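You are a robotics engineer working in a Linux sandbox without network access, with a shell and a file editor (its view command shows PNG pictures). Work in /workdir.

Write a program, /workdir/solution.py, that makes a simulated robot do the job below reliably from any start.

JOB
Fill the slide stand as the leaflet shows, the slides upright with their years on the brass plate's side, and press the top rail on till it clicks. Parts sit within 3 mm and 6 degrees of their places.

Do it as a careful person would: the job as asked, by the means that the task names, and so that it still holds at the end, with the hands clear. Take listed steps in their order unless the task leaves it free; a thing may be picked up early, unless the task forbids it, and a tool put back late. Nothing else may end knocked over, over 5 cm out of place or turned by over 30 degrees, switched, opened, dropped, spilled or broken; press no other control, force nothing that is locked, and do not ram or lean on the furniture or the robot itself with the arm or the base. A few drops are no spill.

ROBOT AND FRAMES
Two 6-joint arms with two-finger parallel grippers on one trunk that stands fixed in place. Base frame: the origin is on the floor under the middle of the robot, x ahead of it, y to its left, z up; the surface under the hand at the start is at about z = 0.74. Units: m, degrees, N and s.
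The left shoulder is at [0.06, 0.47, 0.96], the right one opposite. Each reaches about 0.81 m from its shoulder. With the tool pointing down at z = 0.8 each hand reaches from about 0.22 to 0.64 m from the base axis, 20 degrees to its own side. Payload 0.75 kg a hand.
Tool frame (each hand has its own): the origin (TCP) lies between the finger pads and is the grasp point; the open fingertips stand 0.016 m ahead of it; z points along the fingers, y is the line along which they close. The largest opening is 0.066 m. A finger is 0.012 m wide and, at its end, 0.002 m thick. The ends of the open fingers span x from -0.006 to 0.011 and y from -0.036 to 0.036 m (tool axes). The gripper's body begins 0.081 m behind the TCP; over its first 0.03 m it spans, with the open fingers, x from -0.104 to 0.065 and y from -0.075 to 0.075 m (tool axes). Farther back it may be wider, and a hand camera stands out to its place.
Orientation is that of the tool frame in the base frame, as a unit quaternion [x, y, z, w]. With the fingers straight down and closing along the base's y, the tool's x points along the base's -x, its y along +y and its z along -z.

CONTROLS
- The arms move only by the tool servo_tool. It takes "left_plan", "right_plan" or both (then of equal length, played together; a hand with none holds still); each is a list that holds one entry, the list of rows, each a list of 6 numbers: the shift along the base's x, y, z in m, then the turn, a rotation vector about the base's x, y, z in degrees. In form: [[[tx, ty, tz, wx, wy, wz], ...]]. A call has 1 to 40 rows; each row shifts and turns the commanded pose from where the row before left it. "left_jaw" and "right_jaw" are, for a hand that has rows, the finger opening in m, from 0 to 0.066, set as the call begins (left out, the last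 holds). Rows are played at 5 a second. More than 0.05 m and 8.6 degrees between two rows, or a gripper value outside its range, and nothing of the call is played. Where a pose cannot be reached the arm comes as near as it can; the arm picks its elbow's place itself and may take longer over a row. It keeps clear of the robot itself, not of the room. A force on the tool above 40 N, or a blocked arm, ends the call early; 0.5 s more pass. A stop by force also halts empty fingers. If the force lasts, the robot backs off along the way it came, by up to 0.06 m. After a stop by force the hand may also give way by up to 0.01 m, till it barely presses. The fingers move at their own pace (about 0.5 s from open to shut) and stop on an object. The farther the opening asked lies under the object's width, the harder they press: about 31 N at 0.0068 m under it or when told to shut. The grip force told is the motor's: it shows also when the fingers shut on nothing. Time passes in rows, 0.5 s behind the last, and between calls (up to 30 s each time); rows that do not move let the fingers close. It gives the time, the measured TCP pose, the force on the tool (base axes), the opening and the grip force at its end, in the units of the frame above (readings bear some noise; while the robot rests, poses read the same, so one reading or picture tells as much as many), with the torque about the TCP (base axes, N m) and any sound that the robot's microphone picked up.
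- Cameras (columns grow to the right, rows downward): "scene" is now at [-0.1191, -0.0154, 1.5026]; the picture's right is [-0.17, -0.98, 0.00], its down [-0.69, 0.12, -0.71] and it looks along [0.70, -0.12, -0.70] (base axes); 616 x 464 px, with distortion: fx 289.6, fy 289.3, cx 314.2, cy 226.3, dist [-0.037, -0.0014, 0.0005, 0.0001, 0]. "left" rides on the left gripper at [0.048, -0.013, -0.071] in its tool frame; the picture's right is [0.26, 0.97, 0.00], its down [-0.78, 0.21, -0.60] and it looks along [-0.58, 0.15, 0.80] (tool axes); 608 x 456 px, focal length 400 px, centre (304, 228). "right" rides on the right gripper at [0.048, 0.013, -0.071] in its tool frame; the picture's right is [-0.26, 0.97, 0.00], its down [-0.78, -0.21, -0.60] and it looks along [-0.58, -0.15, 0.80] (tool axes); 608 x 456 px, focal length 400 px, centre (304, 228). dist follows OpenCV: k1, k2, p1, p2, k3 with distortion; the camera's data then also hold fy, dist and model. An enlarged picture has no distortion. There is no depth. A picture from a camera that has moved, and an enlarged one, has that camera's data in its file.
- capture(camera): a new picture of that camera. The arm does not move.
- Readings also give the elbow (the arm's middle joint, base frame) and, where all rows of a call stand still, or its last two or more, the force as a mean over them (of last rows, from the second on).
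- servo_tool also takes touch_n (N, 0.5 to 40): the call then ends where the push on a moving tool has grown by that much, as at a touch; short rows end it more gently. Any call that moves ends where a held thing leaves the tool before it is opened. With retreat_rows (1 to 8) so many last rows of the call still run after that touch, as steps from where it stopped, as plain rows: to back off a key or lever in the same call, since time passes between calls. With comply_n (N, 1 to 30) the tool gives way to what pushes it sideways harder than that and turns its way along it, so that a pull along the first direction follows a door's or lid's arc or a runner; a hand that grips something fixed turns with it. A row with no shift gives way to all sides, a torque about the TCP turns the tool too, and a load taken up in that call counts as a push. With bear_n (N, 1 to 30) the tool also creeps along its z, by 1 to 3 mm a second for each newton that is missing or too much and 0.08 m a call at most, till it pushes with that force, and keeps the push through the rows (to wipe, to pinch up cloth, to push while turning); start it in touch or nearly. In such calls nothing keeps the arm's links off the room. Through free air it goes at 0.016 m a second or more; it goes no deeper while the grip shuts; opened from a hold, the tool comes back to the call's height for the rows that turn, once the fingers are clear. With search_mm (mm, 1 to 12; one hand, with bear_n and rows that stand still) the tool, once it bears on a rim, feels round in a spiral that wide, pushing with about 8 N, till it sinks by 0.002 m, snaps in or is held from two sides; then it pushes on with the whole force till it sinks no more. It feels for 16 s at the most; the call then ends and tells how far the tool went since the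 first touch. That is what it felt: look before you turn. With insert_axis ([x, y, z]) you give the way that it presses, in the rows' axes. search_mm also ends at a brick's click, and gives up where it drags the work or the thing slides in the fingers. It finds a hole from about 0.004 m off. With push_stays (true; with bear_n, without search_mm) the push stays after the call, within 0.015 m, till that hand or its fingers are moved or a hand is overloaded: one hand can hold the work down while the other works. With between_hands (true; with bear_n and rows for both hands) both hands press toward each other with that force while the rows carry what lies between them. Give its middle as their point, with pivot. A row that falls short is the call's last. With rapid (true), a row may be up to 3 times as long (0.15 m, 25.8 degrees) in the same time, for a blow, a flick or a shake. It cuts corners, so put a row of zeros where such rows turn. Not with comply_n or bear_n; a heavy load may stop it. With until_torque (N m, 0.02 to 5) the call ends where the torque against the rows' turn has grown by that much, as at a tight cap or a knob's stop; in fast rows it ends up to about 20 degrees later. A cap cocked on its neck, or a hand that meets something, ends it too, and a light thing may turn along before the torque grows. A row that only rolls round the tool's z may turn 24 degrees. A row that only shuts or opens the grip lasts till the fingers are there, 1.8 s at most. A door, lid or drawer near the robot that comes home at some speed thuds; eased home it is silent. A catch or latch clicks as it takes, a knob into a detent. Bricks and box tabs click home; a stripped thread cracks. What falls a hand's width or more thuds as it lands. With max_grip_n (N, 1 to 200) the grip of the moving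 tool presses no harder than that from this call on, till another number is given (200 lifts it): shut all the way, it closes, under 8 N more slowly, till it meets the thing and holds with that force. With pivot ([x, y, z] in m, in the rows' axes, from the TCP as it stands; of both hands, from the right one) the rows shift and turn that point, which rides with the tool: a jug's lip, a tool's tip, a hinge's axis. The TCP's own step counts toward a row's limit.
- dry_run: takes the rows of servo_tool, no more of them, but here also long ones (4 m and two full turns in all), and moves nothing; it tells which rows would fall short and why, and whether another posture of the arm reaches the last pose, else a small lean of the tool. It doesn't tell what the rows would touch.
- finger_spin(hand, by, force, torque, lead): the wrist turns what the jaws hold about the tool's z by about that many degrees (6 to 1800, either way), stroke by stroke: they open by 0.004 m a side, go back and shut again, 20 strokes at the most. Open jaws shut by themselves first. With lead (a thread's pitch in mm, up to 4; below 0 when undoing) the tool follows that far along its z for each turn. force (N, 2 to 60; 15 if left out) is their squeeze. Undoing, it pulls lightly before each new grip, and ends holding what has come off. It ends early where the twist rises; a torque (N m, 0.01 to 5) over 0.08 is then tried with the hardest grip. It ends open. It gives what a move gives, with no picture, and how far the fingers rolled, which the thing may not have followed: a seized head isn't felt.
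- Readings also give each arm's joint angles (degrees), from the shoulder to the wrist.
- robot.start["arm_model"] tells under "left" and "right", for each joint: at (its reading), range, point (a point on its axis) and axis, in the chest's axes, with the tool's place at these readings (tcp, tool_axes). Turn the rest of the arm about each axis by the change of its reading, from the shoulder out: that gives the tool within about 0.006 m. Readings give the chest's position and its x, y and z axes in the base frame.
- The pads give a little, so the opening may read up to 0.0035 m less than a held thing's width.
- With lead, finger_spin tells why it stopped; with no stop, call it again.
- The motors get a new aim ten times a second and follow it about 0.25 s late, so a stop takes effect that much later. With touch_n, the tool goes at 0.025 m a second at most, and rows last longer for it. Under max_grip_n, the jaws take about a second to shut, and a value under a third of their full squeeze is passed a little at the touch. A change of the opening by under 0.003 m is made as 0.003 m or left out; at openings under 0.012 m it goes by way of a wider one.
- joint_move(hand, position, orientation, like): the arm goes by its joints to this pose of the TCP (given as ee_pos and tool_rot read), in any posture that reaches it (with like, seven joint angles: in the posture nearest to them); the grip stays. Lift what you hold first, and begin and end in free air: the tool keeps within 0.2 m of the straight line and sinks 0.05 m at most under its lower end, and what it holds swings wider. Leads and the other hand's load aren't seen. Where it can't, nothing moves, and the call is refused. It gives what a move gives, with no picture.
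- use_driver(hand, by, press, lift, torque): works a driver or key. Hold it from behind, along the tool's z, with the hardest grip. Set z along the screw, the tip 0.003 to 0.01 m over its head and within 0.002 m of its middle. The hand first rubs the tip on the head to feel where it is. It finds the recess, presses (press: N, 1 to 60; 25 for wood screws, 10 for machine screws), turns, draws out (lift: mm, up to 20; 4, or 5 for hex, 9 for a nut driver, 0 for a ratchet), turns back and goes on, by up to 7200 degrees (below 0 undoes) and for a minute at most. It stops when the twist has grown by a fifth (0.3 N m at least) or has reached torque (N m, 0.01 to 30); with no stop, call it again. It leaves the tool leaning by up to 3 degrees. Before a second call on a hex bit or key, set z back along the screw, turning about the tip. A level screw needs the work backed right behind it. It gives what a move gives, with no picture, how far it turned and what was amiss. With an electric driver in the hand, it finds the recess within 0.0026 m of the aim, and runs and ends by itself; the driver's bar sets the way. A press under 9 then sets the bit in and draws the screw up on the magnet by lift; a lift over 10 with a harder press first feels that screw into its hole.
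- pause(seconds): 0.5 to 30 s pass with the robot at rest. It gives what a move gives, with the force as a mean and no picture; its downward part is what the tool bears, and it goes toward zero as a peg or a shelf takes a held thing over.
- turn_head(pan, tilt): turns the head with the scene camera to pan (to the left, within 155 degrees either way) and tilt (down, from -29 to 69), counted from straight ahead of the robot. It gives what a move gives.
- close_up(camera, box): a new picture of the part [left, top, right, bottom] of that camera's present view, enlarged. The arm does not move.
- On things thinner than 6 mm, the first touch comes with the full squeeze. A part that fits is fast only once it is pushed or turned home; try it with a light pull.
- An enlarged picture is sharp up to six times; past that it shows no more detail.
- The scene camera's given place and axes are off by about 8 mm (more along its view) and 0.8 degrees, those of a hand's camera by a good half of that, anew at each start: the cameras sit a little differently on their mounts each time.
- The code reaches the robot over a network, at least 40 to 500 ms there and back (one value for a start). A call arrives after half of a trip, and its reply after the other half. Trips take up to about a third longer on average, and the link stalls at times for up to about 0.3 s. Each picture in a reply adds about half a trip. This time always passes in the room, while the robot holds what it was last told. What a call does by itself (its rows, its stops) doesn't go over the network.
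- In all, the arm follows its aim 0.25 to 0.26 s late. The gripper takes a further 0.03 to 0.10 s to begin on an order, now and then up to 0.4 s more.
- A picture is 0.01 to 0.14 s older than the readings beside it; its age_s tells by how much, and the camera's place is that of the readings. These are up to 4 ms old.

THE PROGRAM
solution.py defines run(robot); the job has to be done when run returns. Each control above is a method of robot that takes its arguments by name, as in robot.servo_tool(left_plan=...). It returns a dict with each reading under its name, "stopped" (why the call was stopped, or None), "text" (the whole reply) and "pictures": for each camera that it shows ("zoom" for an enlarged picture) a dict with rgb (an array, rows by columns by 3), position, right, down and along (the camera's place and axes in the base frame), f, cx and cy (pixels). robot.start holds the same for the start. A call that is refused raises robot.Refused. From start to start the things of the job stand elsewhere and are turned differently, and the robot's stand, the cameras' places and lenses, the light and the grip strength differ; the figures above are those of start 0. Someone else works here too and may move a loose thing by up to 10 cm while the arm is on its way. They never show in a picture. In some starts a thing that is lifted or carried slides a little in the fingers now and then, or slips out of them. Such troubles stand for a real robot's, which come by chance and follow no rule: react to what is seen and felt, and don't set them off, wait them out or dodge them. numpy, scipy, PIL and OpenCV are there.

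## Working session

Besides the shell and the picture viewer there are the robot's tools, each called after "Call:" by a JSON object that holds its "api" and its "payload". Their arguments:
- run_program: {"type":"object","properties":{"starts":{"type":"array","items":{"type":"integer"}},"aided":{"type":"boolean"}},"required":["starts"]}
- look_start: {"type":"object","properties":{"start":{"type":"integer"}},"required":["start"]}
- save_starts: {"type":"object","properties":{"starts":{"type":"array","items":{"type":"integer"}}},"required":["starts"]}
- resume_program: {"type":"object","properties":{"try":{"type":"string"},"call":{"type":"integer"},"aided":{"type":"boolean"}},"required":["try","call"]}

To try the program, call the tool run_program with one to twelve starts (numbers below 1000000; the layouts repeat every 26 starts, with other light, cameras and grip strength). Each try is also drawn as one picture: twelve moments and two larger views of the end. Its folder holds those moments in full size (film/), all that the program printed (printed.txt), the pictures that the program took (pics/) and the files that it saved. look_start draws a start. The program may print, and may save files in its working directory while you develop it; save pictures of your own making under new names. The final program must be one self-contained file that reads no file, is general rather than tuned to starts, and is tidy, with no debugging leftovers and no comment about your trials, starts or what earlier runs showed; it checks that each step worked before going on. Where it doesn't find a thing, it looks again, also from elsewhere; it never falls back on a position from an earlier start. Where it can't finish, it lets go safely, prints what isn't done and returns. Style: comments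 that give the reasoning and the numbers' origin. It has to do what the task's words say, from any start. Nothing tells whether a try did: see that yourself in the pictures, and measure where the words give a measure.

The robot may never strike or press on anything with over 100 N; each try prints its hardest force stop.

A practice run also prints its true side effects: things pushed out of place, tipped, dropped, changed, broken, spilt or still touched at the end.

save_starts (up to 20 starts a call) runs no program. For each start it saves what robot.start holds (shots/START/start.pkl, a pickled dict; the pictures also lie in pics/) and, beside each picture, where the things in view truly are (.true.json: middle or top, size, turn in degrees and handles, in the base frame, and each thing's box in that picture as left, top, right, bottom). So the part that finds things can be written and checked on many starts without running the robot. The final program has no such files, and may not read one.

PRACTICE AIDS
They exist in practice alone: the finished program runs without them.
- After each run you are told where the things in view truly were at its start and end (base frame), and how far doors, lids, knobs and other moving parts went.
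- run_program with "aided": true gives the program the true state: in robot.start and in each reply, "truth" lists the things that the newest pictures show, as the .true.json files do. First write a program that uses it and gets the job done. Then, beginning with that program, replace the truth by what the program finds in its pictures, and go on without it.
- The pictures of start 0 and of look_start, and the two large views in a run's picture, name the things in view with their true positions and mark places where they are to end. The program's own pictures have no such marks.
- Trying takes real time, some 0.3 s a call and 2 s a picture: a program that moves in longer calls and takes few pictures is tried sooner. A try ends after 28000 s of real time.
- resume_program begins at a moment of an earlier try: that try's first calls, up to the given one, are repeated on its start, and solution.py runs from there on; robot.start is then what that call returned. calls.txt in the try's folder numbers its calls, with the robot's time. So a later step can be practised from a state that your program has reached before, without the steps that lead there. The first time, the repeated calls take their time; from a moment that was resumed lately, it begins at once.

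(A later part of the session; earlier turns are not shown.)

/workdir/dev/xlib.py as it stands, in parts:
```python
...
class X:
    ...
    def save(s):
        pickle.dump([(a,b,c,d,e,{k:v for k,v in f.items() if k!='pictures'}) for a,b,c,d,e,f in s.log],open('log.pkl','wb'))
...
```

Call:
{"api": "run_program", "payload": {"starts": [13,21,12,7], "aided": true}}

```text
start 13: the program ran to its end; ended at 106 s after 63 calls; force stops 0; side effects: sv red is still touched; picture: runs/012_start13/film.png
truly, at the start (base frame, m): slide stand middle [0.481, 0.009, 0.806], turned -39.0 degrees; red framed slide middle [0.375, -0.268, 0.773], turned -114.0 degrees; yellow framed slide middle [0.631, 0.272, 0.773], turned -93.0 degrees; blue framed slide middle [0.563, 0.314, 0.773], turned -93.0 degrees; green framed slide middle [0.454, -0.262, 0.773], turned -114.0 degrees; white framed slide middle [0.406, -0.199, 0.773], turned -114.0 degrees; purple framed slide middle [0.559, 0.238, 0.773], turned -93.0 degrees; top rail middle [0.407, 0.279, 0.749], turned 93.0 degrees; slide holder middle [0.596, 0.274, 0.749], turned -93.0 degrees; slide holder middle [0.422, -0.248, 0.749], turned -114.0 degrees
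truly, at the end (base frame, m): slide stand middle [0.377, 0.097, 0.806], turned -9.0 degrees; red framed slide middle [0.322, 0.115, 0.921], turned -8.0 degrees; yellow framed slide middle [0.631, 0.272, 0.773], turned -93.0 degrees; blue framed slide middle [0.563, 0.314, 0.773], turned -93.0 degrees; green framed slide middle [0.454, -0.262, 0.773], turned -114.0 degrees; white framed slide middle [0.406, -0.199, 0.773], turned -114.0 degrees; purple framed slide middle [0.559, 0.238, 0.773], turned -93.0 degrees; top rail middle [0.407, 0.279, 0.749], turned 93.0 degrees; slide holder middle [0.596, 0.274, 0.749], turned -93.0 degrees; slide holder middle [0.422, -0.248, 0.749], turned -114.0 degrees
10 held red 0.98/111 [-1.5 -0.6 -0.2 -0.2  0.   0.4]
 31 ov11 locate stand 1.00/13 [ 7.3  7.4  0.7 -0.9  1.9  2.5]
31 TROUBLE the stand is not where it was
 34 ov12 survey stand 0.91/382 [-3.2 -1.  -7.3 -0.5 -0.  -1.6]
 35 ov13 survey holder 0.90/192 [ -0.7 -11.6  -8.3   0.6  -0.5   2.2]
 36 ov14 survey holder 0.80/171 [-5.1 -6.8 -5.1 -0.5  0.   8.9]
 37 ov15 survey rail 0.99/178 [ 2.3 -7.4 -3.8 -0.1 -0.3  0.3]
 37 surveyed stand [0.379 0.103] -10 holder [ 0.422 -0.243] -114 holder [0.598 0.28 ] -93 rail [0.407 0.285] 92 | truth stand [0.377 0.097] -9 rail [0.407 0.279] 93
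 39 ov16 held red 0.99/111 [-0.  -0.1  0.1 -0.   0.  -0. ]
 39 ov17 locate stand 1.00/10 [ 7.2  2.3  1.4 -0.8  1.7  2.2]
39 TROUBLE the stand is not where it was
 42 ov18 survey stand 0.90/382 [-3.2 -0.9 -7.2 -0.5 -0.  -1.6]
 43 ov19 survey holder 0.90/192 [ -0.7 -11.7  -8.3   0.5  -0.5   2.2]
 44 ov20 survey holder 0.79/171 [-4.9 -6.7 -4.9 -0.4  0.   8.9]
 45 ov21 survey rail 1.00/178 [ 6.2 -7.6 -3.8 -0.2 -0.4  0.3]
 45 surveyed stand [0.379 0.103] -10 holder [ 0.422 -0.243] -114 holder [0.598 0.28 ] -93 rail [0.407 0.285] 92 | truth stand [0.377 0.097] -9 rail [0.407 0.279] 93
 47 ov22 held red 0.99/111 [ 0.  -0.1  0.1 -0.   0.   0. ]
 47 ov23 locate stand 1.00/11 [ 6.9  2.3  1.5 -0.8  1.6  1.9]
47 TROUBLE the stand is not where it was
 50 ov24 survey stand 0.91/382 [-3.3 -1.  -7.3 -0.5 -0.  -1.6]
 51 ov25 survey holder 0.90/192 [ -0.7 -11.6  -8.3   0.6  -0.5   2.2]
 52 ov26 survey holder 0.78/171 [-5.  -6.7 -5.  -0.4  0.   8.9]
 53 ov27 survey rail 0.99/178 [ 2.3 -7.4 -3.8 -0.1 -0.3  0.3]
 53 surveyed stand [0.379 0.103] -10 holder [ 0.422 -0.243] -114 holder [0.598 0.28 ] -93 rail [0.407 0.285] 92 | truth stand [0.377 0.097] -9 rail [0.407 0.279] 93
 55 ov28 held red 1.00/109 [-0.  -1.  -1.   2.4 -0.1 -0.2]
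 55 ov29 locate stand 1.00/10 [ 7.2  2.4  1.5 -0.9  1.6  1.8]
55 TROUBLE the stand is not where it was
 58 ov30 survey stand 0.91/382 [-3.  -1.1 -7.1 -0.5 -0.1  2.4]
 59 ov31 survey holder 0.90/192 [ -0.7 -11.7  -8.3   0.5  -0.5   2.2]
 60 ov32 survey holder 0.79/171 [-5.  -6.7 -5.  -0.4  0.   8.9]
 61 ov33 survey rail 0.99/178 [ 2.3 -7.4 -3.8 -0.1 -0.3  0.3]
 61 surveyed stand [0.379 0.103] -10 holder [ 0.422 -0.243] -114 holder [0.599 0.28 ] -93 rail [0.408 0.285] 92 | truth stand [0.377 0.097] -9 rail [0.407 0.279] 93
 63 ov34 held red 1.00/107 [ 0.   1.4 -0.8  1.   0.2 -0. ]
 63 ov35 locate stand 0.67/24 [ 4.3  2.8  0.4 -0.1  1.8  3.5]
63 TROUBLE the stand is not where it was

start 21: the program ran to its end; ended at 174 s after 100 calls; force stops 0; side effects: none; picture: runs/012_start21/film.png
truly, at the start (base frame, m): slide stand middle [0.401, -0.015, 0.806], turned -7.0 degrees; red framed slide middle [0.514, -0.287, 0.773], turned -125.0 degrees; yellow framed slide middle [0.546, 0.248, 0.773], turned -63.0 degrees; blue framed slide middle [0.466, 0.251, 0.773], turned -63.0 degrees; green framed slide middle [0.593, -0.296, 0.773], turned -125.0 degrees; white framed slide middle [0.557, -0.225, 0.773], turned -125.0 degrees; purple framed slide middle [0.5, 0.183, 0.773], turned -63.0 degrees; top rail middle [0.601, 0.012, 0.749], turned 106.0 degrees; slide holder middle [0.514, 0.232, 0.749], turned -63.0 degrees; slide holder middle [0.564, -0.276, 0.749], turned -125.0 degrees
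truly, at the end (base frame, m): slide stand middle [0.346, 0.062, 0.806], turned 15.0 degrees; red framed slide middle [0.289, 0.047, 0.787], turned 15.0 degrees; yellow framed slide middle [0.347, 0.062, 0.787], turned 16.0 degrees; blue framed slide middle [0.299, 0.448, 0.741], turned 10.0 degrees; green framed slide middle [0.593, -0.296, 0.773], turned -125.0 degrees; white framed slide middle [0.557, -0.225, 0.773], turned -125.0 degrees; purple framed slide middle [0.5, 0.183, 0.773], turned -63.0 degrees; top rail middle [0.601, 0.012, 0.749], turned 106.0 degrees; slide holder middle [0.514, 0.232, 0.749], turned -63.0 degrees
ocate stand 0.78/391 [-1.2  0.9  0.4 -0.   0.6  0. ]
 67 ov29 seated yellow 0.93/14 [-0.   1.3 -1.1 -0.5  0.2  0.3]
 67 slide blue left (array([0.   , 0.003, 0.028]), array([ 0.,  0., -1.])) 0.05
 69 ov30 locate holder 0.87/227 [ 1.1 -0.2 -0.4 -0.3 -0.1 -0. ]
 71 ov31 locate holder 0.79/273 [ 0.   0.4  0.3  0.1  0.1 -0.1]
 71 ov32 slide blue 0.98/64 [-0.1 -0.1  0.1 -0.   0.1  0. ]
 71 year 0.542
 76 ov33 held blue 0.99/100 [-1.  -0.4 -6.8  0.1  0.4 -0. ]
 76 ov34 locate stand 0.54/294 [ 0.5  0.5  0.5 -0.5 -0.1  0. ]
76 TROUBLE the stand is not where it was
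   SOUND 77 heard: thud
   STOP 77 stopped in row 16 (left hand): the held thing left the tool; the commanded pose is now the measured one
77 TROUBLE the left arm was stopped: stopped in row 16 (left hand): the held thing left the tool; the commanded pose is now the measured one
 79 ov35 survey stand 0.75/317 [ 18.8  -1.8 -27.5  -0.7   0.3  -0.6]
 80 ov36 survey holder 0.72/169 [  4.7 -23.6 -22.4   0.7   1.    3.2]
 81 ov37 survey holder 0.90/206 [ -3.9 -23.2 -26.6   1.4  -0.    1. ]
 82 ov38 survey rail 0.98/153 [ -1.7 -23.2 -18.8   0.1   0.5   1.4]
 82 surveyed stand [0.33  0.053] 15 holder [ 0.545 -0.286] -125 holder [0.494 0.224] -63 rail [0.574 0.005] 105 | truth stand [0.346 0.062] 15 rail [0.601 0.012] 106
 84 ov39 held blue 0.11/97 [ 0.  -0.8 -0.2 -4.1 -0.2  0.3]
84 TROUBLE the blue slide is not seen in the hand
 87 ov40 survey stand 0.74/317 [ 18.5  -1.8 -27.   -0.7   0.4  -0.6]
 88 ov41 survey holder 0.72/169 [  4.7 -23.6 -22.4   0.7   1.    3.1]
 89 ov42 survey holder 0.90/206 [ -3.9 -23.3 -26.7   1.4  -0.    1. ]
 90 ov43 survey rail 0.98/152 [ -1.7 -23.3 -18.9   0.1   0.5   1.4]
 90 surveyed stand [0.331 0.053] 15 holder [ 0.547 -0.285] -125 holder [0.496 0.224] -63 rail [0.576 0.005] 105 | truth stand [0.346 0.062] 15 rail [0.601 0.012] 106
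 92 ov44 held blue 0.11/96 [ 0.  -0.4 -0.1 -2.1 -0.3  0.6]
92 TROUBLE the blue slide is not seen in the hand
 95 ov45 survey stand 0.75/310 [ 19.6  -1.8 -27.3  -0.4   1.1  -0.5]
 96 ov46 survey holder 0.73/169 [  4.8 -23.7 -22.4   0.7   1.    3.2]
 97 ov47 survey holder 0.91/206 [ -3.9 -23.2 -26.6   1.4  -0.1   1. ]
 98 ov48 survey rail 0.98/152 [ -1.8 -23.5 -19.1   0.1   0.5   1.4]
 98 surveyed stand [0.333 0.053] 15 holder [ 0.547 -0.285] -125 holder [0.496 0.224] -63 rail [0.577 0.005] 105 | truth stand [0.346 0.062] 15 rail [0.601 0.012] 106
100 ov49 held blue 0.06/97 [ 0.  -0.7 -0.2 -3.6 -0.3  0.5]
100 TROUBLE the blue slide is not seen in the hand

start 12: the program ran to its end; ended at 368 s after 183 calls; force stops 0; side effects: sv rail is still touched; picture: runs/012_start12/film.png
truly, at the start (base frame, m): slide stand middle [0.379, 0.036, 0.806], turned 85.0 degrees; red framed slide middle [0.584, -0.28, 0.773], turned -71.0 degrees; yellow framed slide middle [0.597, 0.213, 0.773], turned -120.0 degrees; blue framed slide middle [0.556, 0.281, 0.773], turned -120.0 degrees; green framed slide middle [0.638, -0.221, 0.773], turned -71.0 degrees; white framed slide middle [0.56, -0.208, 0.773], turned -71.0 degrees; purple framed slide middle [0.518, 0.215, 0.773], turned -120.0 degrees; top rail middle [0.553, -0.026, 0.749], turned 75.0 degrees; slide holder middle [0.605, -0.232, 0.749], turned -71.0 degrees
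truly, at the end (base frame, m): slide stand middle [0.345, 0.072, 0.806], turned 18.0 degrees; red framed slide middle [0.288, 0.054, 0.787], turned 18.0 degrees; yellow framed slide middle [0.345, 0.072, 0.787], turned 18.0 degrees; blue framed slide middle [0.4, 0.089, 0.787], turned 18.0 degrees; green framed slide middle [0.289, 0.053, 0.837], turned 18.0 degrees; white framed slide middle [0.345, 0.072, 0.837], turned 19.0 degrees; purple framed slide middle [0.401, 0.09, 0.837], turned 18.0 degrees; top rail middle [0.339, 0.074, 0.909], turned 19.0 degrees; slide holder middle [0.567, 0.23, 0.749], turned -120.0 degrees; slide holder middle [0.603, -0.233, 0.749], turned -71.0 degrees
 [ 0.  -0.   0.   0.   0.1  0.1]
123 ov56 locate stand 0.81/236 [-0.4  0.5 -0.9 -0.1 -0.1 -0.1]
123 in [  0.5  -0.  -11.    0.3   0.   -0.1]
128 ov57 locate stand 0.81/307 [-0.4  0.4  0.7 -0.1 -0.3 -0.1]
128 ov58 seated green 0.78/27 [-0.  -0.1 -0.  -0.1  0.  -0. ]
128 slide white right (array([ 0.   , -0.003,  0.028]), array([ 0.  ,  0.5 , -0.87])) 0.032
130 ov59 locate holder 0.99/160 [ 0.8  0.6 -1.  -0.1  0.   0.1]
132 ov60 locate holder 0.92/198 [ 0.5 -0.1 -0.3 -0.1  0.   0. ]
132 ov61 slide white 1.00/75 [-0.  -0.1  0.1 -0.  -0.1 -0.1]
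132 year 1.145
137 ov62 held white 0.90/117 [ 0.6  0.3  0.3  0.1 -0.2 -0.3]
137 ov63 locate stand 1.00/31 [-1.4  0.3 -0.3  0.4  0.4  0.3]
141 ov64 held white 0.80/117 [ 0.  -0.  -0.  -0.1  0.   0. ]
141 ov65 locate stand 0.99/90 [ 1.2 -0.5  0.6  0.  -0.5 -0. ]
141 over [-2.6 -1.2  3.6 -1.2  0.4 -0.2]
143 ov66 held white 0.94/117 [-0.1  0.  -0.   0.  -0.1 -0.3]
143 ov67 locate stand 0.96/74 [0.3 0.4 0.5 0.  0.2 0. ]
143 over [ 0.1 -0.4  6.3  0.1  0.3 -0.3]
145 ov68 held white 0.89/106 [-0.  -0.1  0.  -0.1 -0.1 -0. ]
145 ov69 locate stand 0.96/118 [-0.2 -0.2 -0.4 -0.1 -0.1 -0. ]
145 in [  0.5  -0.5 -10.2   0.3  -0.3  -0.5]
150 ov70 locate stand 0.81/386 [ 0.1  0.9  0.9  0.1 -0.3  0.1]
150 ov71 seated white 0.96/26 [-0.  -0.   0.3 -0.8 -0.3  0.2]
150 slide purple left (array([0.   , 0.003, 0.028]), array([ 0.,  0., -1.])) 0.048
153 ov72 locate holder 0.85/246 [-0.1 -0.3 -0.4  0.1 -0.3  0.1]
155 ov73 locate holder 0.85/301 [ 0.2 -0.1  0.8  0.   0.  -0. ]
155 ov74 slide purple 0.98/60 [ 0.  -0.1  0.2 -0.1  0.   0.1]
155 year 0.616
161 ov75 held purple 1.00/94 [ 0.  -0.3  0.2  0.1  0.1 -0.2]
161 ov76 locate stand 0.67/444 [-0.1 -0.6 -0.7  0.   0.2 -0. ]
163 ov77 held purple 0.96/94 [ 0.1  0.1 -0.1 -0.2  0.1  0.1]
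163 ov78 locate stand 0.67/416 [-0.1  0.   0.1  0.1  0.3  0. ]
163 over [-0.3  0.3  5.3  0.3  0.3  0.3]
165 ov79 held purple 0.95/87 [ 0.1 -0.3  0.4  0.1  0.  -0. ]
165 ov80 locate stand 0.69/420 [ 0.  -0.1 -1.   0.   0.1  0.1]
165 in [  1.    0.1 -10.8   0.4   0.2   0.3]
170 ov81 locate stand 0.84/328 [-0.1 -0.6  0.1 -0.2  0.1 -0.2]
170 ov82 seated purple 1.00/26 [-0.   0.  -0.   0.1  0.1  0.1]
170 cap right (array([-0.003,  0.   ,  0.023]), array([ 0.5 ,  0.  , -0.87]))
173 ov83 locate rail 1.00/116 [-0.1  1.8  1.   2.3  0.3 -1.9]
175 ov84 locate rail 0.98/152 [-0.3  0.2  1.7  2.3  0.  -1.1]
   truth stand [0.345, 0.072, 0.806] 18.0 0
   truth rail [0.339, 0.074, 0.909] 19.0 2
calls 183 time 366.1 cpu 39.020960997

start 7: the program ran to its end; ended at 160 s after 99 calls; force stops 0; side effects: sv red is still touched; picture: runs/012_start7/film.png
truly, at the start (base frame, m): slide stand middle [0.576, 0.053, 0.806], turned -107.0 degrees; red framed slide middle [0.456, -0.248, 0.773], turned -59.0 degrees; yellow framed slide middle [0.575, 0.319, 0.773], turned -112.0 degrees; blue framed slide middle [0.524, 0.38, 0.773], turned -112.0 degrees; green framed slide middle [0.497, -0.179, 0.773], turned -59.0 degrees; white framed slide middle [0.417, -0.183, 0.773], turned -59.0 degrees; purple framed slide middle [0.496, 0.31, 0.773], turned -112.0 degrees; top rail middle [0.391, 0.167, 0.749], turned 114.0 degrees; slide holder middle [0.467, -0.197, 0.749], turned -59.0 degrees; slide holder middle [0.543, 0.332, 0.749], turned -112.0 degrees
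truly, at the end (base frame, m): slide stand middle [0.335, 0.064, 0.806], turned 2.0 degrees; red framed slide middle [0.283, -0.318, 1.006], turned -69.0 degrees; yellow framed slide middle [0.575, 0.319, 0.773], turned -112.0 degrees; blue framed slide middle [0.524, 0.38, 0.773], turned -112.0 degrees; green framed slide middle [0.497, -0.179, 0.773], turned -59.0 degrees; white framed slide middle [0.417, -0.183, 0.773], turned -59.0 degrees; purple framed slide middle [0.496, 0.31, 0.773], turned -112.0 degrees; top rail middle [0.356, 0.256, 0.749], turned 160.0 degrees; slide holder middle [0.467, -0.197, 0.749], turned -59.0 degrees
.5  -0.87] y-axis [ 1. -0.  0.] 20/20 [ 0.6013 -0.0018] -103 -> [0.3313 0.0582] 2
 36 ov13 locate stand 0.83/258 [-7.2  1.4 -4.3  0.4  0.2  0.3]
 38 ov14 locate stand 0.82/282 [-0.4  0.6 -0.1 -0.  -0.   0.3]
 46 ov15 after drag stand 0.85/259 [ 2.8 -6.9 -2.6  2.6 -2.2  0. ]
 46 slide red right (array([ 0.   , -0.001,  0.028]), array([ 0.  ,  0.34, -0.94])) 0.042
 49 ov16 locate holder 0.90/218 [ 2.2 15.1  0.4  2.6 -1.  -1.6]
 51 ov17 locate holder 0.87/259 [-1.3  3.1 -1.2 -0.9 -0.6 -0.2]
 51 ov18 slide red 1.00/65 [ 0.  -0.1  0.  -0.  -0.  -0. ]
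 51 year 1.021
 57 ov19 held red 0.97/96 [-1.8  0.4 -0.5  0.   0.4  0.7]
 57 ov20 locate stand 0.96/194 [ 5.2 -7.8  1.8  1.8 -0.7  2.6]
 61 ov21 held red 0.90/96 [ 0.   0.   0.  -0.1  0.1  0.1]
 61 ov22 locate stand 0.97/193 [-0.1  0.1 -0.4 -0.1 -0.1  0. ]
 61 over [  77.8 -103.2   42.1   -3.2    0.1  -14.6]
 65 ov23 held red 0.90/96 [-0.   0.1 -3.2  0.6 -0.2  0. ]
 65 ov24 locate stand 0.97/201 [ 0.3 -0.2  0.3  0.1  0.1 -0. ]
 65 over [  75.7 -104.1   38.1   -2.9    0.4  -14.8]
 69 ov25 held red 0.92/96 [-0.   0.1 -0.1 -0.1 -0.  -0.1]
 69 ov26 locate stand 0.97/204 [ 0.1 -0.2 -0.   0.1 -0.1  0. ]
 69 over [  76.7 -104.    38.3   -3.5    0.5  -15.1]
 73 ov27 held red 0.92/97 [0. 0. 0. 0. 0. 0.]
 73 ov28 locate stand 0.96/205 [-0.1  0.   0.3  0.1  0.1  0.1]
 73 over [  75.8 -104.1   38.6   -4.     1.1  -14.6]
 77 ov29 held red 0.92/97 [-0.  0. -0. -0. -0. -0.]
 77 ov30 locate stand 0.98/205 [ 0.3 -0.2  0.1 -0.1  0.  -0. ]
 77 over [  75.  -104.7   38.2   -4.2    1.5  -15. ]
 81 ov31 held red 0.93/97 [-0. -0.  0.  0. -0.  0.]
 81 ov32 locate stand 0.98/209 [ 1.  -0.2  0.6  0.  -0.1  0.1]
 81 over [  75.1 -103.7   39.2   -4.5    1.6  -14.6]
81 TROUBLE the red slide does not go into its grooves
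 85 ov33 survey stand 0.47/315 [ 8.1 -0.1  1.7 -0.1 -0.2 -1.6]
 86 ov34 survey stand 0.12/466 [ 10.2  13.6 -14.   -0.1  -0.4  17.5]
 87 ov35 survey stand 0.07/315 [-14.4  15.5   0.1  -0.2  -0.3  14.7]
87 TROUBLE the head camera does not find the stand
 91 ov36 survey stand 0.46/315 [ 8.  -0.2  2.1 -0.1 -0.2 -1.6]
 92 ov37 survey stand 0.12/473 [ 2.6 22.2  4.4 -0.6  0.3 16.5]
 93 ov38 survey stand 0.07/320 [-3.7 16.4 -3.3 -0.6 -0.3 14.4]
93 TROUBLE the head camera does not find the stand
 97 ov39 survey stand 0.45/318 [ 4.4  0.5  1.7 -0.1 -0.2  2.4]
 98 ov40 survey stand 0.16/466 [12.2 30.5 -2.8  0.1  0.   8.8]
 99 ov41 survey stand 0.14/318 [  5.1  -9.2 -12.5  -0.6   0.    5.3]
99 TROUBLE the head camera does not find the stand
```

```bash
cd /workdir/dev; cat ov.py; head -40 ../runs/012_start13/printed.txt; python3 ov.py 012_start13 5 6 7 8 9 10 11 12 17 c=3
```

```text
import sys,glob
from sheet import sheet
run=sys.argv[1]; o=dict(a.split('=') for a in sys.argv[2:] if '=' in a); ids=[a for a in sys.argv[2:] if '=' not in a]
d=glob.glob(f'/workdir/runs/{run}*')[0]
fs=sorted(glob.glob(d+'/**/ov_*.png',recursive=True)); num=lambda f:int(f[-7:-4])
if ids:
    keep=[]
    for a in ids:
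        lo,hi=(a.split('-')+[a])[:2]; keep+=[f for f in fs if int(lo)<=num(f)<=int(hi)]
    fs=keep
sheet(fs,'/workdir/pics/s.png',int(o.get('c',3)),float(o.get('s',1)),float(o.get('g',1)))
  8 ov0 survey stand 0.99/416 [-6.2 -5.2 -8.7 -0.4 -0.2  1. ]
  9 ov1 survey holder 0.90/192 [ -0.7 -11.2  -7.9   0.6  -0.5   2.2]
 10 ov2 survey holder 0.80/171 [-5.  -6.7 -5.  -0.4  0.   8.9]
 11 ov3 survey rail 1.00/178 [ 2.3 -7.5 -3.9 -0.2 -0.3  0.3]
 11 plate 1.0 6.674 0.143
 11 surveyed stand [0.487 0.014] -39 holder [ 0.425 -0.244] -114 holder [0.602 0.279] -93 rail [0.411 0.284] 92 | truth stand [0.481 0.009] -39 rail [0.407 0.279] 93
 11 shove stand left x -0.03 z-axis [ 0.26  0.   -0.97] y-axis [0. 1. 0.] 8/8 [0.4875 0.0138] -39 -> [0.3825 0.1038] -9
 13 ov4 locate stand 0.91/204 [ 0.9 -3.9  3.7 -0.9  1.8  3.4]
 15 ov5 locate stand 0.92/260 [ 0.8  0.1 -0.3  0.  -0.2  0.1]
 21 ov6 after drag stand 0.88/231 [-0.2 -0.  -1.4 -0.   0.1  0.1]
 21 slide red right (array([ 0.   , -0.003,  0.028]), array([ 0.  ,  0.5 , -0.87])) 0.035
 24 ov7 locate holder 0.99/183 [-2.   3.3 -3.1 -0.9 -1.7  0.8]
 26 ov8 locate holder 0.92/229 [ 1.3  1.1  0.  -0.3  0.2 -0.2]
 26 ov9 slide red 1.00/70 [ 0.  -0.   0.  -0.  -0.1 -0. ]
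 26 year 0.955
 31 ov10 held red 0.98/111 [-1.5 -0.6 -0.2 -0.2  0.   0.4]
 31 ov11 locate stand 1.00/13 [ 7.3  7.4  0.7 -0.9  1.9  2.5]
31 TROUBLE the stand is not where it was
 34 ov12 survey stand 0.91/382 [-3.2 -1.  -7.3 -0.5 -0.  -1.6]
 35 ov13 survey holder 0.90/192 [ -0.7 -11.6  -8.3   0.6  -0.5   2.2]
 36 ov14 survey holder 0.80/171 [-5.1 -6.8 -5.1 -0.5  0.   8.9]
 37 ov15 survey rail 0.99/178 [ 2.3 -7.4 -3.8 -0.1 -0.3  0.3]
 37 surveyed stand [0.379 0.103] -10 holder [ 0.422 -0.243] -114 holder [0.598 0.28 ] -93 rail [0.407 0.285] 92 | truth stand [0.377 0.097] -9 rail [0.407 0.279] 93
 39 ov16 held red 0.99/111 [-0.  -0.1  0.1 -0.   0.  -0. ]
 39 ov17 locate stand 1.00/10 [ 7.2  2.3  1.4 -0.8  1.7  2.2]
39 TROUBLE the stand is not where it was
 42 ov18 survey stand 0.90/382 [-3.2 -0.9 -7.2 -0.5 -0.  -1.6]
 43 ov19 survey holder 0.90/192 [ -0.7 -11.7  -8.3   0.5  -0.5   2.2]
 44 ov20 survey holder 0.79/171 [-4.9 -6.7 -4.9 -0.4  0.   8.9]
 45 ov21 survey rail 1.00/178 [ 6.2 -7.6 -3.8 -0.2 -0.4  0.3]
 45 surveyed stand [0.379 0.103] -10 holder [ 0.422 -0.243] -114 holder [0.598 0.28 ] -93 rail [0.407 0.285] 92 | truth stand [0.377 0.097] -9 rail [0.407 0.279] 93
 47 ov22 held red 0.99/111 [ 0.  -0.1  0.1 -0.   0.   0. ]
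 47 ov23 locate stand 1.00/11 [ 6.9  2.3  1.5 -0.8  1.6  1.9]
47 TROUBLE the stand is not where it was
 50 ov24 survey stand 0.91/382 [-3.3 -1.  -7.3 -0.5 -0.  -1.6]
 51 ov25 survey holder 0.90/192 [ -0.7 -11.6  -8.3   0.6  -0.5   2.2]
 52 ov26 survey holder 0.78/171 [-5.  -6.7 -5.  -0.4  0.   8.9]
 53 ov27 survey rail 0.99/178 [ 2.3 -7.4 -3.8 -0.1 -0.3  0.3]
 53 surveyed stand [0.379 0.103] -10 holder [ 0.422 -0.243] -114 holder [0.598 0.28 ] -93 rail [0.407 0.285] 92 | truth stand [0.377 0.097] -9 rail [0.407 0.279] 93
 55 ov28 held red 1.00/109 [-0.  -1.  -1.   2.4 -0.1 -0.2]
```

View /workdir/pics/s.png

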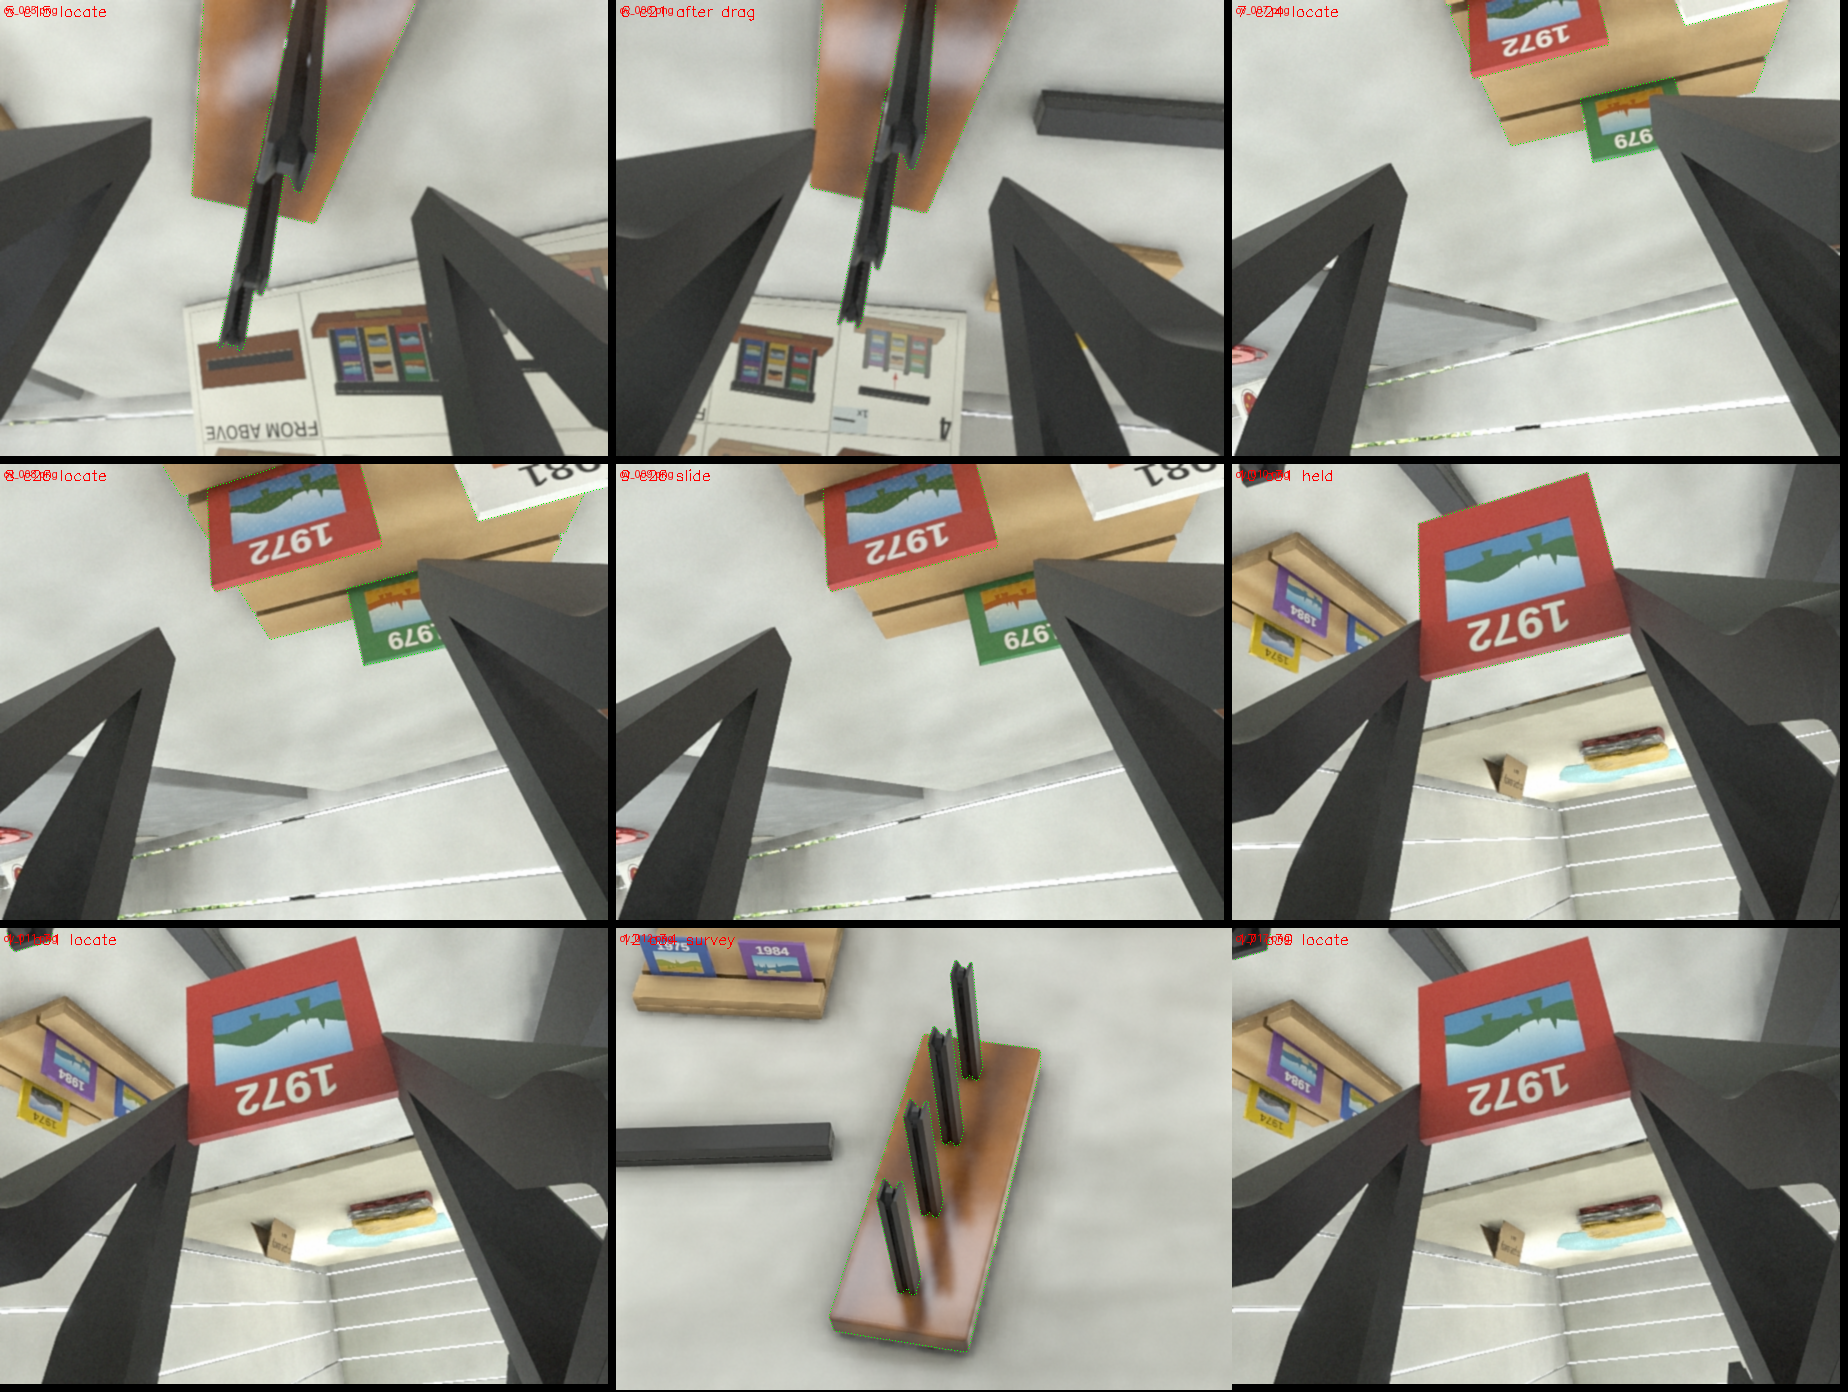

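```bash
cd /workdir/dev; cat ../runs/012_start21/printed.txt | head -62; grep -n -A22 -E '^--- (73|74|75|77) ' ../runs/012_start21/texts.txt | grep -E -- '---|left_ee|left_w|left_f|heard|stopped|time' | cut -c1-200
```

```text
  8 ov0 survey stand 0.74/301 [-17.1  -0.7 -14.6   0.6  -1.8   1.6]
  9 ov1 survey holder 0.74/168 [-15.   -3.7 -22.6   1.   -0.6   5.2]
 10 ov2 survey holder 0.84/209 [ 19.8  -1.2 -26.6  -0.    1.3   2.9]
 11 ov3 survey rail 0.92/153 [ -3.9 -23.6 -19.2   0.1   0.4  -2.5]
 13 ov4 locate stand 0.93/324 [1.4 9.5 6.8 1.8 2.6 0.2]
 13 plate 1.0 6.317 0.15
 13 surveyed stand [ 0.412 -0.022] -6 holder [ 0.581 -0.283] -125 holder [0.53  0.226] -63 rail [0.611 0.007] 105 | truth stand [ 0.401 -0.015] -7 rail [0.601 0.012] 106
 13 shove stand left x -0.03 z-axis [ 0.26  0.   -0.97] y-axis [0. 1. 0.] 6/6 [ 0.4122 -0.0223] -6 -> [0.3522 0.0527] 16
 16 ov5 locate stand 0.78/191 [10.   8.1 -2.3 -0.5  0.7 -1.9]
 19 ov6 locate stand 0.85/256 [-0.1 -0.2  0.3 -0.1  0.  -0.1]
 26 ov7 after drag stand 0.82/233 [ 2.4  0.1 -0.9  0.1 -0.   0.1]
 26 slide red right (array([ 0.   , -0.001,  0.028]), array([ 0.  ,  0.34, -0.94])) 0.051
 29 ov8 locate holder 0.90/218 [ 0.2 -4.9 -7.9 -0.2  0.8  0.3]
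 31 ov9 locate holder 0.83/258 [ 0.3 -0.2  0.2 -0.3  0.  -0.2]
 31 ov10 slide red 1.00/73 [ 0.  -0.1  0.  -0.  -0.1 -0. ]
 31 year 0.986
 36 ov11 held red 0.97/105 [-2.2  1.3 -4.6  2.9  0.6  0. ]
 36 ov12 locate stand 1.00/90 [ 3.6 -1.5  1.1  0.3  0.8 -0.2]
 39 ov13 held red 1.00/105 [ 0.  -0.  -0.  -0.   0.1  0. ]
 39 ov14 locate stand 0.90/188 [0.4 0.2 0.2 0.1 0.  0. ]
 39 over [ 0.4  0.   6.3  0.  -0.  -0. ]
 41 ov15 held red 0.97/96 [-0.  -0.   0.   0.  -0.1 -0.1]
 41 ov16 locate stand 0.89/216 [ 0.3 -0.1 -0.7 -0.2 -0.1 -0.1]
 41 in [  0.5   0.2 -11.6  -0.1  -0.3  -0.2]
 46 ov17 locate stand 0.86/297 [-1.1  0.3 -3.   0.5 -0.6  0.6]
 46 ov18 seated red 0.96/27 [-0.   0.2  0.   0.4 -0.   0. ]
 46 slide yellow left (array([0.   , 0.001, 0.028]), array([ 0.  ,  0.17, -0.98])) 0.036
 49 ov19 locate holder 0.92/156 [ 5.7  1.1 -1.1  0.1  0.5 -0.3]
 51 ov20 locate holder 0.81/203 [ 0.1 -0.2 -0.2 -0.  -0.2  0.1]
 51 ov21 slide yellow 0.93/73 [-0.1 -0.2  0.2 -0.   0.   0. ]
 51 year 0.814
 56 ov22 held yellow 0.82/110 [ 1.1  0.5 -6.9 -0.  -0.1  0.8]
 56 ov23 locate stand 0.62/193 [-0.7 -0.2 -0.9  0.7 -0.   0.3]
 60 ov24 held yellow 0.86/110 [ 0.   0.  -0.  -0.1  0.  -0. ]
 60 ov25 locate stand 0.63/221 [ 0.6 -0.3  0.1 -0.   0.1 -0.1]
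 60 over [ 1.2  0.6  6.3 -0.  -0.2 -0.2]
 62 ov26 held yellow 0.79/107 [-0.  -0.3 -3.1  2.2 -0.3 -0.1]
 62 ov27 locate stand 0.60/235 [-0.2  0.2 -0.2 -0.  -0.  -0.1]
 62 in [ -0.    0.3 -15.5   2.1  -0.3  -0.3]
 67 ov28 locate stand 0.78/391 [-1.2  0.9  0.4 -0.   0.6  0. ]
 67 ov29 seated yellow 0.93/14 [-0.   1.3 -1.1 -0.5  0.2  0.3]
 67 slide blue left (array([0.   , 0.003, 0.028]), array([ 0.,  0., -1.])) 0.05
 69 ov30 locate holder 0.87/227 [ 1.1 -0.2 -0.4 -0.3 -0.1 -0. ]
 71 ov31 locate holder 0.79/273 [ 0.   0.4  0.3  0.1  0.1 -0.1]
 71 ov32 slide blue 0.98/64 [-0.1 -0.1  0.1 -0.   0.1  0. ]
 71 year 0.542
 76 ov33 held blue 0.99/100 [-1.  -0.4 -6.8  0.1  0.4 -0. ]
 76 ov34 locate stand 0.54/294 [ 0.5  0.5  0.5 -0.5 -0.1  0. ]
76 TROUBLE the stand is not where it was
   SOUND 77 heard: thud
   STOP 77 stopped in row 16 (left hand): the held thing left the tool; the commanded pose is now the measured one
77 TROUBLE the left arm was stopped: stopped in row 16 (left hand): the held thing left the tool; the commanded pose is now the measured one
 79 ov35 survey stand 0.75/317 [ 18.8  -1.8 -27.5  -0.7   0.3  -0.6]
 80 ov36 survey holder 0.72/169 [  4.7 -23.6 -22.4   0.7   1.    3.2]
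 81 ov37 survey holder 0.90/206 [ -3.9 -23.2 -26.6   1.4  -0.    1. ]
 82 ov38 survey rail 0.98/153 [ -1.7 -23.2 -18.8   0.1   0.5   1.4]
 82 surveyed stand [0.33  0.053] 15 holder [ 0.545 -0.286] -125 holder [0.494 0.224] -63 rail [0.574 0.005] 105 | truth stand [0.346 0.062] 15 rail [0.601 0.012] 106
 84 ov39 held blue 0.11/97 [ 0.  -0.8 -0.2 -4.1 -0.2  0.3]
84 TROUBLE the blue slide is not seen in the hand
 87 ov40 survey stand 0.74/317 [ 18.5  -1.8 -27.   -0.7   0.4  -0.6]
 88 ov41 survey holder 0.72/169 [  4.7 -23.6 -22.4   0.7   1.    3.1]
 89 ov42 survey holder 0.90/206 [ -3.9 -23.3 -26.7   1.4  -0.    1. ]
1076:--- 73 servo_tool {'left_plan': 3, 'left_jaw': 0.044}
1077-time_s: 127.5
1078-left_ee_pos: [0.4683, 0.2539, 0.8003]
1080-left_force: [-3.5, 1.7, 5.0]
1082-left_wrist_torque: [-0.21, -0.08, 0.06]
1083-left_width: 0.0487
1084-left_finger_force: 32.3
1100:--- 74 servo_tool {'left_plan': 6}
1101-time_s: 129.3
1102-left_ee_pos: [0.4695, 0.2534, 0.829]
1104-left_force: [1.7, -0.5, -8.4]
1105-left_wrist_torque: [-0.17, -0.24, -0.01]
1106-left_width: 0.0487
1107-left_finger_force: 32.1
1122:--- 75 servo_tool {'left_plan': 17}
1123-time_s: 133.3
1124-left_ee_pos: [0.4032, 0.0812, 0.9537]
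1126-left_force: [2.2, -2.0, 5.3]
1127-left_wrist_torque: [0.23, 0.14, 0.0]
1128-left_width: 0.0487
1129-left_finger_force: 32.3
1144---- 76 capture {'camera': 'left'}
1146:--- 77 servo_tool {'left_plan': 17}
1147-time_s: 139.5
1148-left_ee_pos: [0.2732, 0.4411, 1.0585]
1150-left_force: [-0.1, 0.1, -1.3]
1151-left_wrist_torque: [-0.06, -0.09, -0.05]
1152-left_width: 0.044
1153-left_finger_force: 0.1
1168-heard: thud
```

```bash
cd /workdir/dev; head -30 ../runs/012_start7/printed.txt; grep -n -A22 -E '^--- (54|55|56|58|59) ' ../runs/012_start7/texts.txt | grep -v left_ | grep -v -E 'chest|head|elbow' | cut -c1-400; python3 ov.py 012_start7 19 20 33 c=3; cp ../pics/s.png ../pics/s2.png;  python3 ov.py 012_start21 33 34 35 c=3; python3 -c "
from PIL import Image
a,b=Image.open('/workdir/pics/s2.png'),Image.open('/workdir/pics/s.png'); W=Image.new('RGB',(a.width,a.height*2)); W.paste(a,(0,0)); W.paste(b,(0,a.height)); W.save('/workdir/pics/s.png')"
```

```text
  8 ov0 survey stand 0.85/472 [-0.5 -2.9 -2.3  0.7  0.4 -2.5]
  9 ov1 survey holder 0.88/182 [-3.7  3.9 -0.1  0.6 -0.3  1.3]
 10 ov2 survey holder 0.86/171 [ 5.4  3.7 -2.7  0.7  0.5  0.4]
 11 ov3 survey rail 1.00/176 [-3.  -6.9  0.7  0.4 -0.3 -1.2]
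 11 plate 1.0 11.966 0.201
 11 surveyed stand [0.575 0.053] -107 holder [ 0.467 -0.199] -59 holder [0.539 0.332] -112 rail [0.388 0.166] 115 | truth stand [0.576 0.053] -107 rail [0.391 0.167] 114
 11 shove rail left x -0.003 z-axis [ 0.  0. -1.] y-axis [-0. -1.  0.] 7/7 [0.3879 0.1662] 115 -> [0.3579 0.2562] 160
 13 ov4 locate rail 1.00/175 [-3.3 -0.4  2.9 -4.2  1.1  5.2]
 16 ov5 locate rail 1.00/216 [-1.   1.5 -0.7 -0.5  0.3  0. ]
 22 ov6 after drag rail 1.00/185 [ 0.6 -0.1 -1.   0.6  2.8 -0.5]
 22 shove stand left x -0.089 z-axis [ 0.    0.26 -0.97] y-axis [ 1. -0.  0.] 18/18 [0.5752 0.0527] -107 -> [0.3352 0.0527] 6
 24 ov7 locate stand 0.89/288 [-2.2 -1.3 -1.8 -0.6 -1.9 -1.8]
 26 ov8 locate stand 0.06/266 [ 1.  -0.8  0.9  0.5 -0.8  0.2]
26 TROUBLE the stand is not where it was
 31 ov9 survey stand 0.86/481 [-1.4 -5.5 -3.4  0.7  0.2 -3. ]
 32 ov10 survey holder 0.88/182 [-3.8  3.9 -0.2  0.6 -0.3  1.3]
 33 ov11 survey holder 0.86/171 [ 5.3  3.8 -2.9  0.8  0.5  4.4]
 34 ov12 survey rail 1.00/174 [-4.  -5.6  3.7  0.5 -1.2 -3.7]
 34 surveyed stand [ 0.601 -0.002] -103 holder [ 0.475 -0.201] -59 holder [0.547 0.331] -112 rail [0.357 0.253] 160 | truth stand [0.593 0.   ] -104 rail [0.356 0.256] 160
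 34 shove stand left x -0.089 z-axis [ 0.    0.5  -0.87] y-axis [ 1. -0.  0.] 20/20 [ 0.6013 -0.0018] -103 -> [0.3313 0.0582] 2
 36 ov13 locate stand 0.83/258 [-7.2  1.4 -4.3  0.4  0.2  0.3]
 38 ov14 locate stand 0.82/282 [-0.4  0.6 -0.1 -0.  -0.   0.3]
 46 ov15 after drag stand 0.85/259 [ 2.8 -6.9 -2.6  2.6 -2.2  0. ]
 46 slide red right (array([ 0.   , -0.001,  0.028]), array([ 0.  ,  0.34, -0.94])) 0.042
 49 ov16 locate holder 0.90/218 [ 2.2 15.1  0.4  2.6 -1.  -1.6]
 51 ov17 locate holder 0.87/259 [-1.3  3.1 -1.2 -0.9 -0.6 -0.2]
 51 ov18 slide red 1.00/65 [ 0.  -0.1  0.  -0.  -0.  -0. ]
 51 year 1.021
 57 ov19 held red 0.97/96 [-1.8  0.4 -0.5  0.   0.4  0.7]
 57 ov20 locate stand 0.96/194 [ 5.2 -7.8  1.8  1.8 -0.7  2.6]
719:--- 54 servo_tool {'right_plan': 6}
720-time_s: 97.9
729-right_ee_pos: [0.4524, -0.2365, 0.8285]
730-right_tool_rot: [-0.278, 0.942, 0.032, 0.184]
731-right_force: [1.4, 1.2, -9.0]
732-right_wrist_torque: [0.07, -0.25, 0.09]
733-right_width: 0.0488
734-right_finger_force: 31.6
735-right_joint angles: [31.6, 21.1, 0.0, 111.7, -4.5, 25.8, 2.4]
737-right joints allow a turn about the tool's z of: [170.0, -170.0]
742-time_s: 99.1
751-left hand out of reach, approached as far as the arm can: row 1 (row 1: joint 5 at its end (1 is at the shoulder); short by 0.029 m and 6.0 degrees)
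752-right_ee_pos: [0.4526, -0.2364, 0.8289]
753-right_tool_rot: [-0.278, 0.942, 0.032, 0.184]
754-right_force: [1.7, 0.4, -8.8]
755-right_wrist_torque: [0.07, -0.25, 0.03]
756-right_width: 0.0488
757-right_finger_force: 31.9
758-right_joint angles: [31.6, 21.1, 0.0, 111.7, -4.5, 25.9, 2.4]
760-left joints allow a turn about the tool's z of: [150.0, -190.0]
764:--- 56 servo_tool {'right_plan': 17}
765-time_s: 102.5
774-right_ee_pos: [0.3524, -0.029, 0.9661]
775-right_tool_rot: [-0.624, 0.769, 0.06, 0.129]
776-right_force: [-2.7, -24.8, -1.2]
777-right_wrist_torque: [1.05, 0.08, 0.77]
778-right_width: 0.0488
779-right_finger_force: 32.0
780-right_joint angles: [55.6, 24.3, 0.0, 75.5, 2.6, 64.0, -23.3]
782-right hand out of reach, approached as far as the arm can: row 14 (row 14: the arm would meet the other arm; short by 0.027 m and 5.0 degrees)
783-right joints allow a turn about the tool's z of: [190.0, -60.0]
--
789:--- 58 servo_tool {'right_plan': 13}
790-time_s: 105.4
799-right_ee_pos: [0.3551, -0.0274, 0.9662]
800-right_tool_rot: [-0.613, 0.775, 0.063, 0.142]
801-right_force: [0.4, -22.1, 2.9]
802-right_wrist_torque: [0.98, 0.71, 0.8]
803-right_width: 0.0488
804-right_finger_force: 32.4
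805-right_joint angles: [55.5, 23.9, 0.0, 76.4, 2.3, 61.9, -22.0]
807-right hand out of reach, approached as far as the arm can: row 6 (row 6: the arm would meet the other arm; short by 0.011 m and 1.0 degrees)
808-right joints allow a turn about the tool's z of: [190.0, -60.0]
812:--- 59 servo_tool {'right_plan': 13}
813-time_s: 107.0
822-right_ee_pos: [0.3555, -0.0275, 0.9657]
823-right_tool_rot: [-0.613, 0.775, 0.062, 0.14]
824-right_force: [-2.7, -25.7, 2.1]
825-right_wrist_torque: [0.78, 0.48, 0.76]
826-right_width: 0.0488
827-right_finger_force: 32.2
828-right_joint angles: [55.5, 24.1, 0.0, 76.2, 2.4, 62.2, -21.9]
830-right hand out of reach, approached as far as the arm can: row 5 (row 5: the arm would meet the other arm; short by 0.006 m and 1.0 degrees)
831-right joints allow a turn about the tool's z of: [190.0, -60.0]
```

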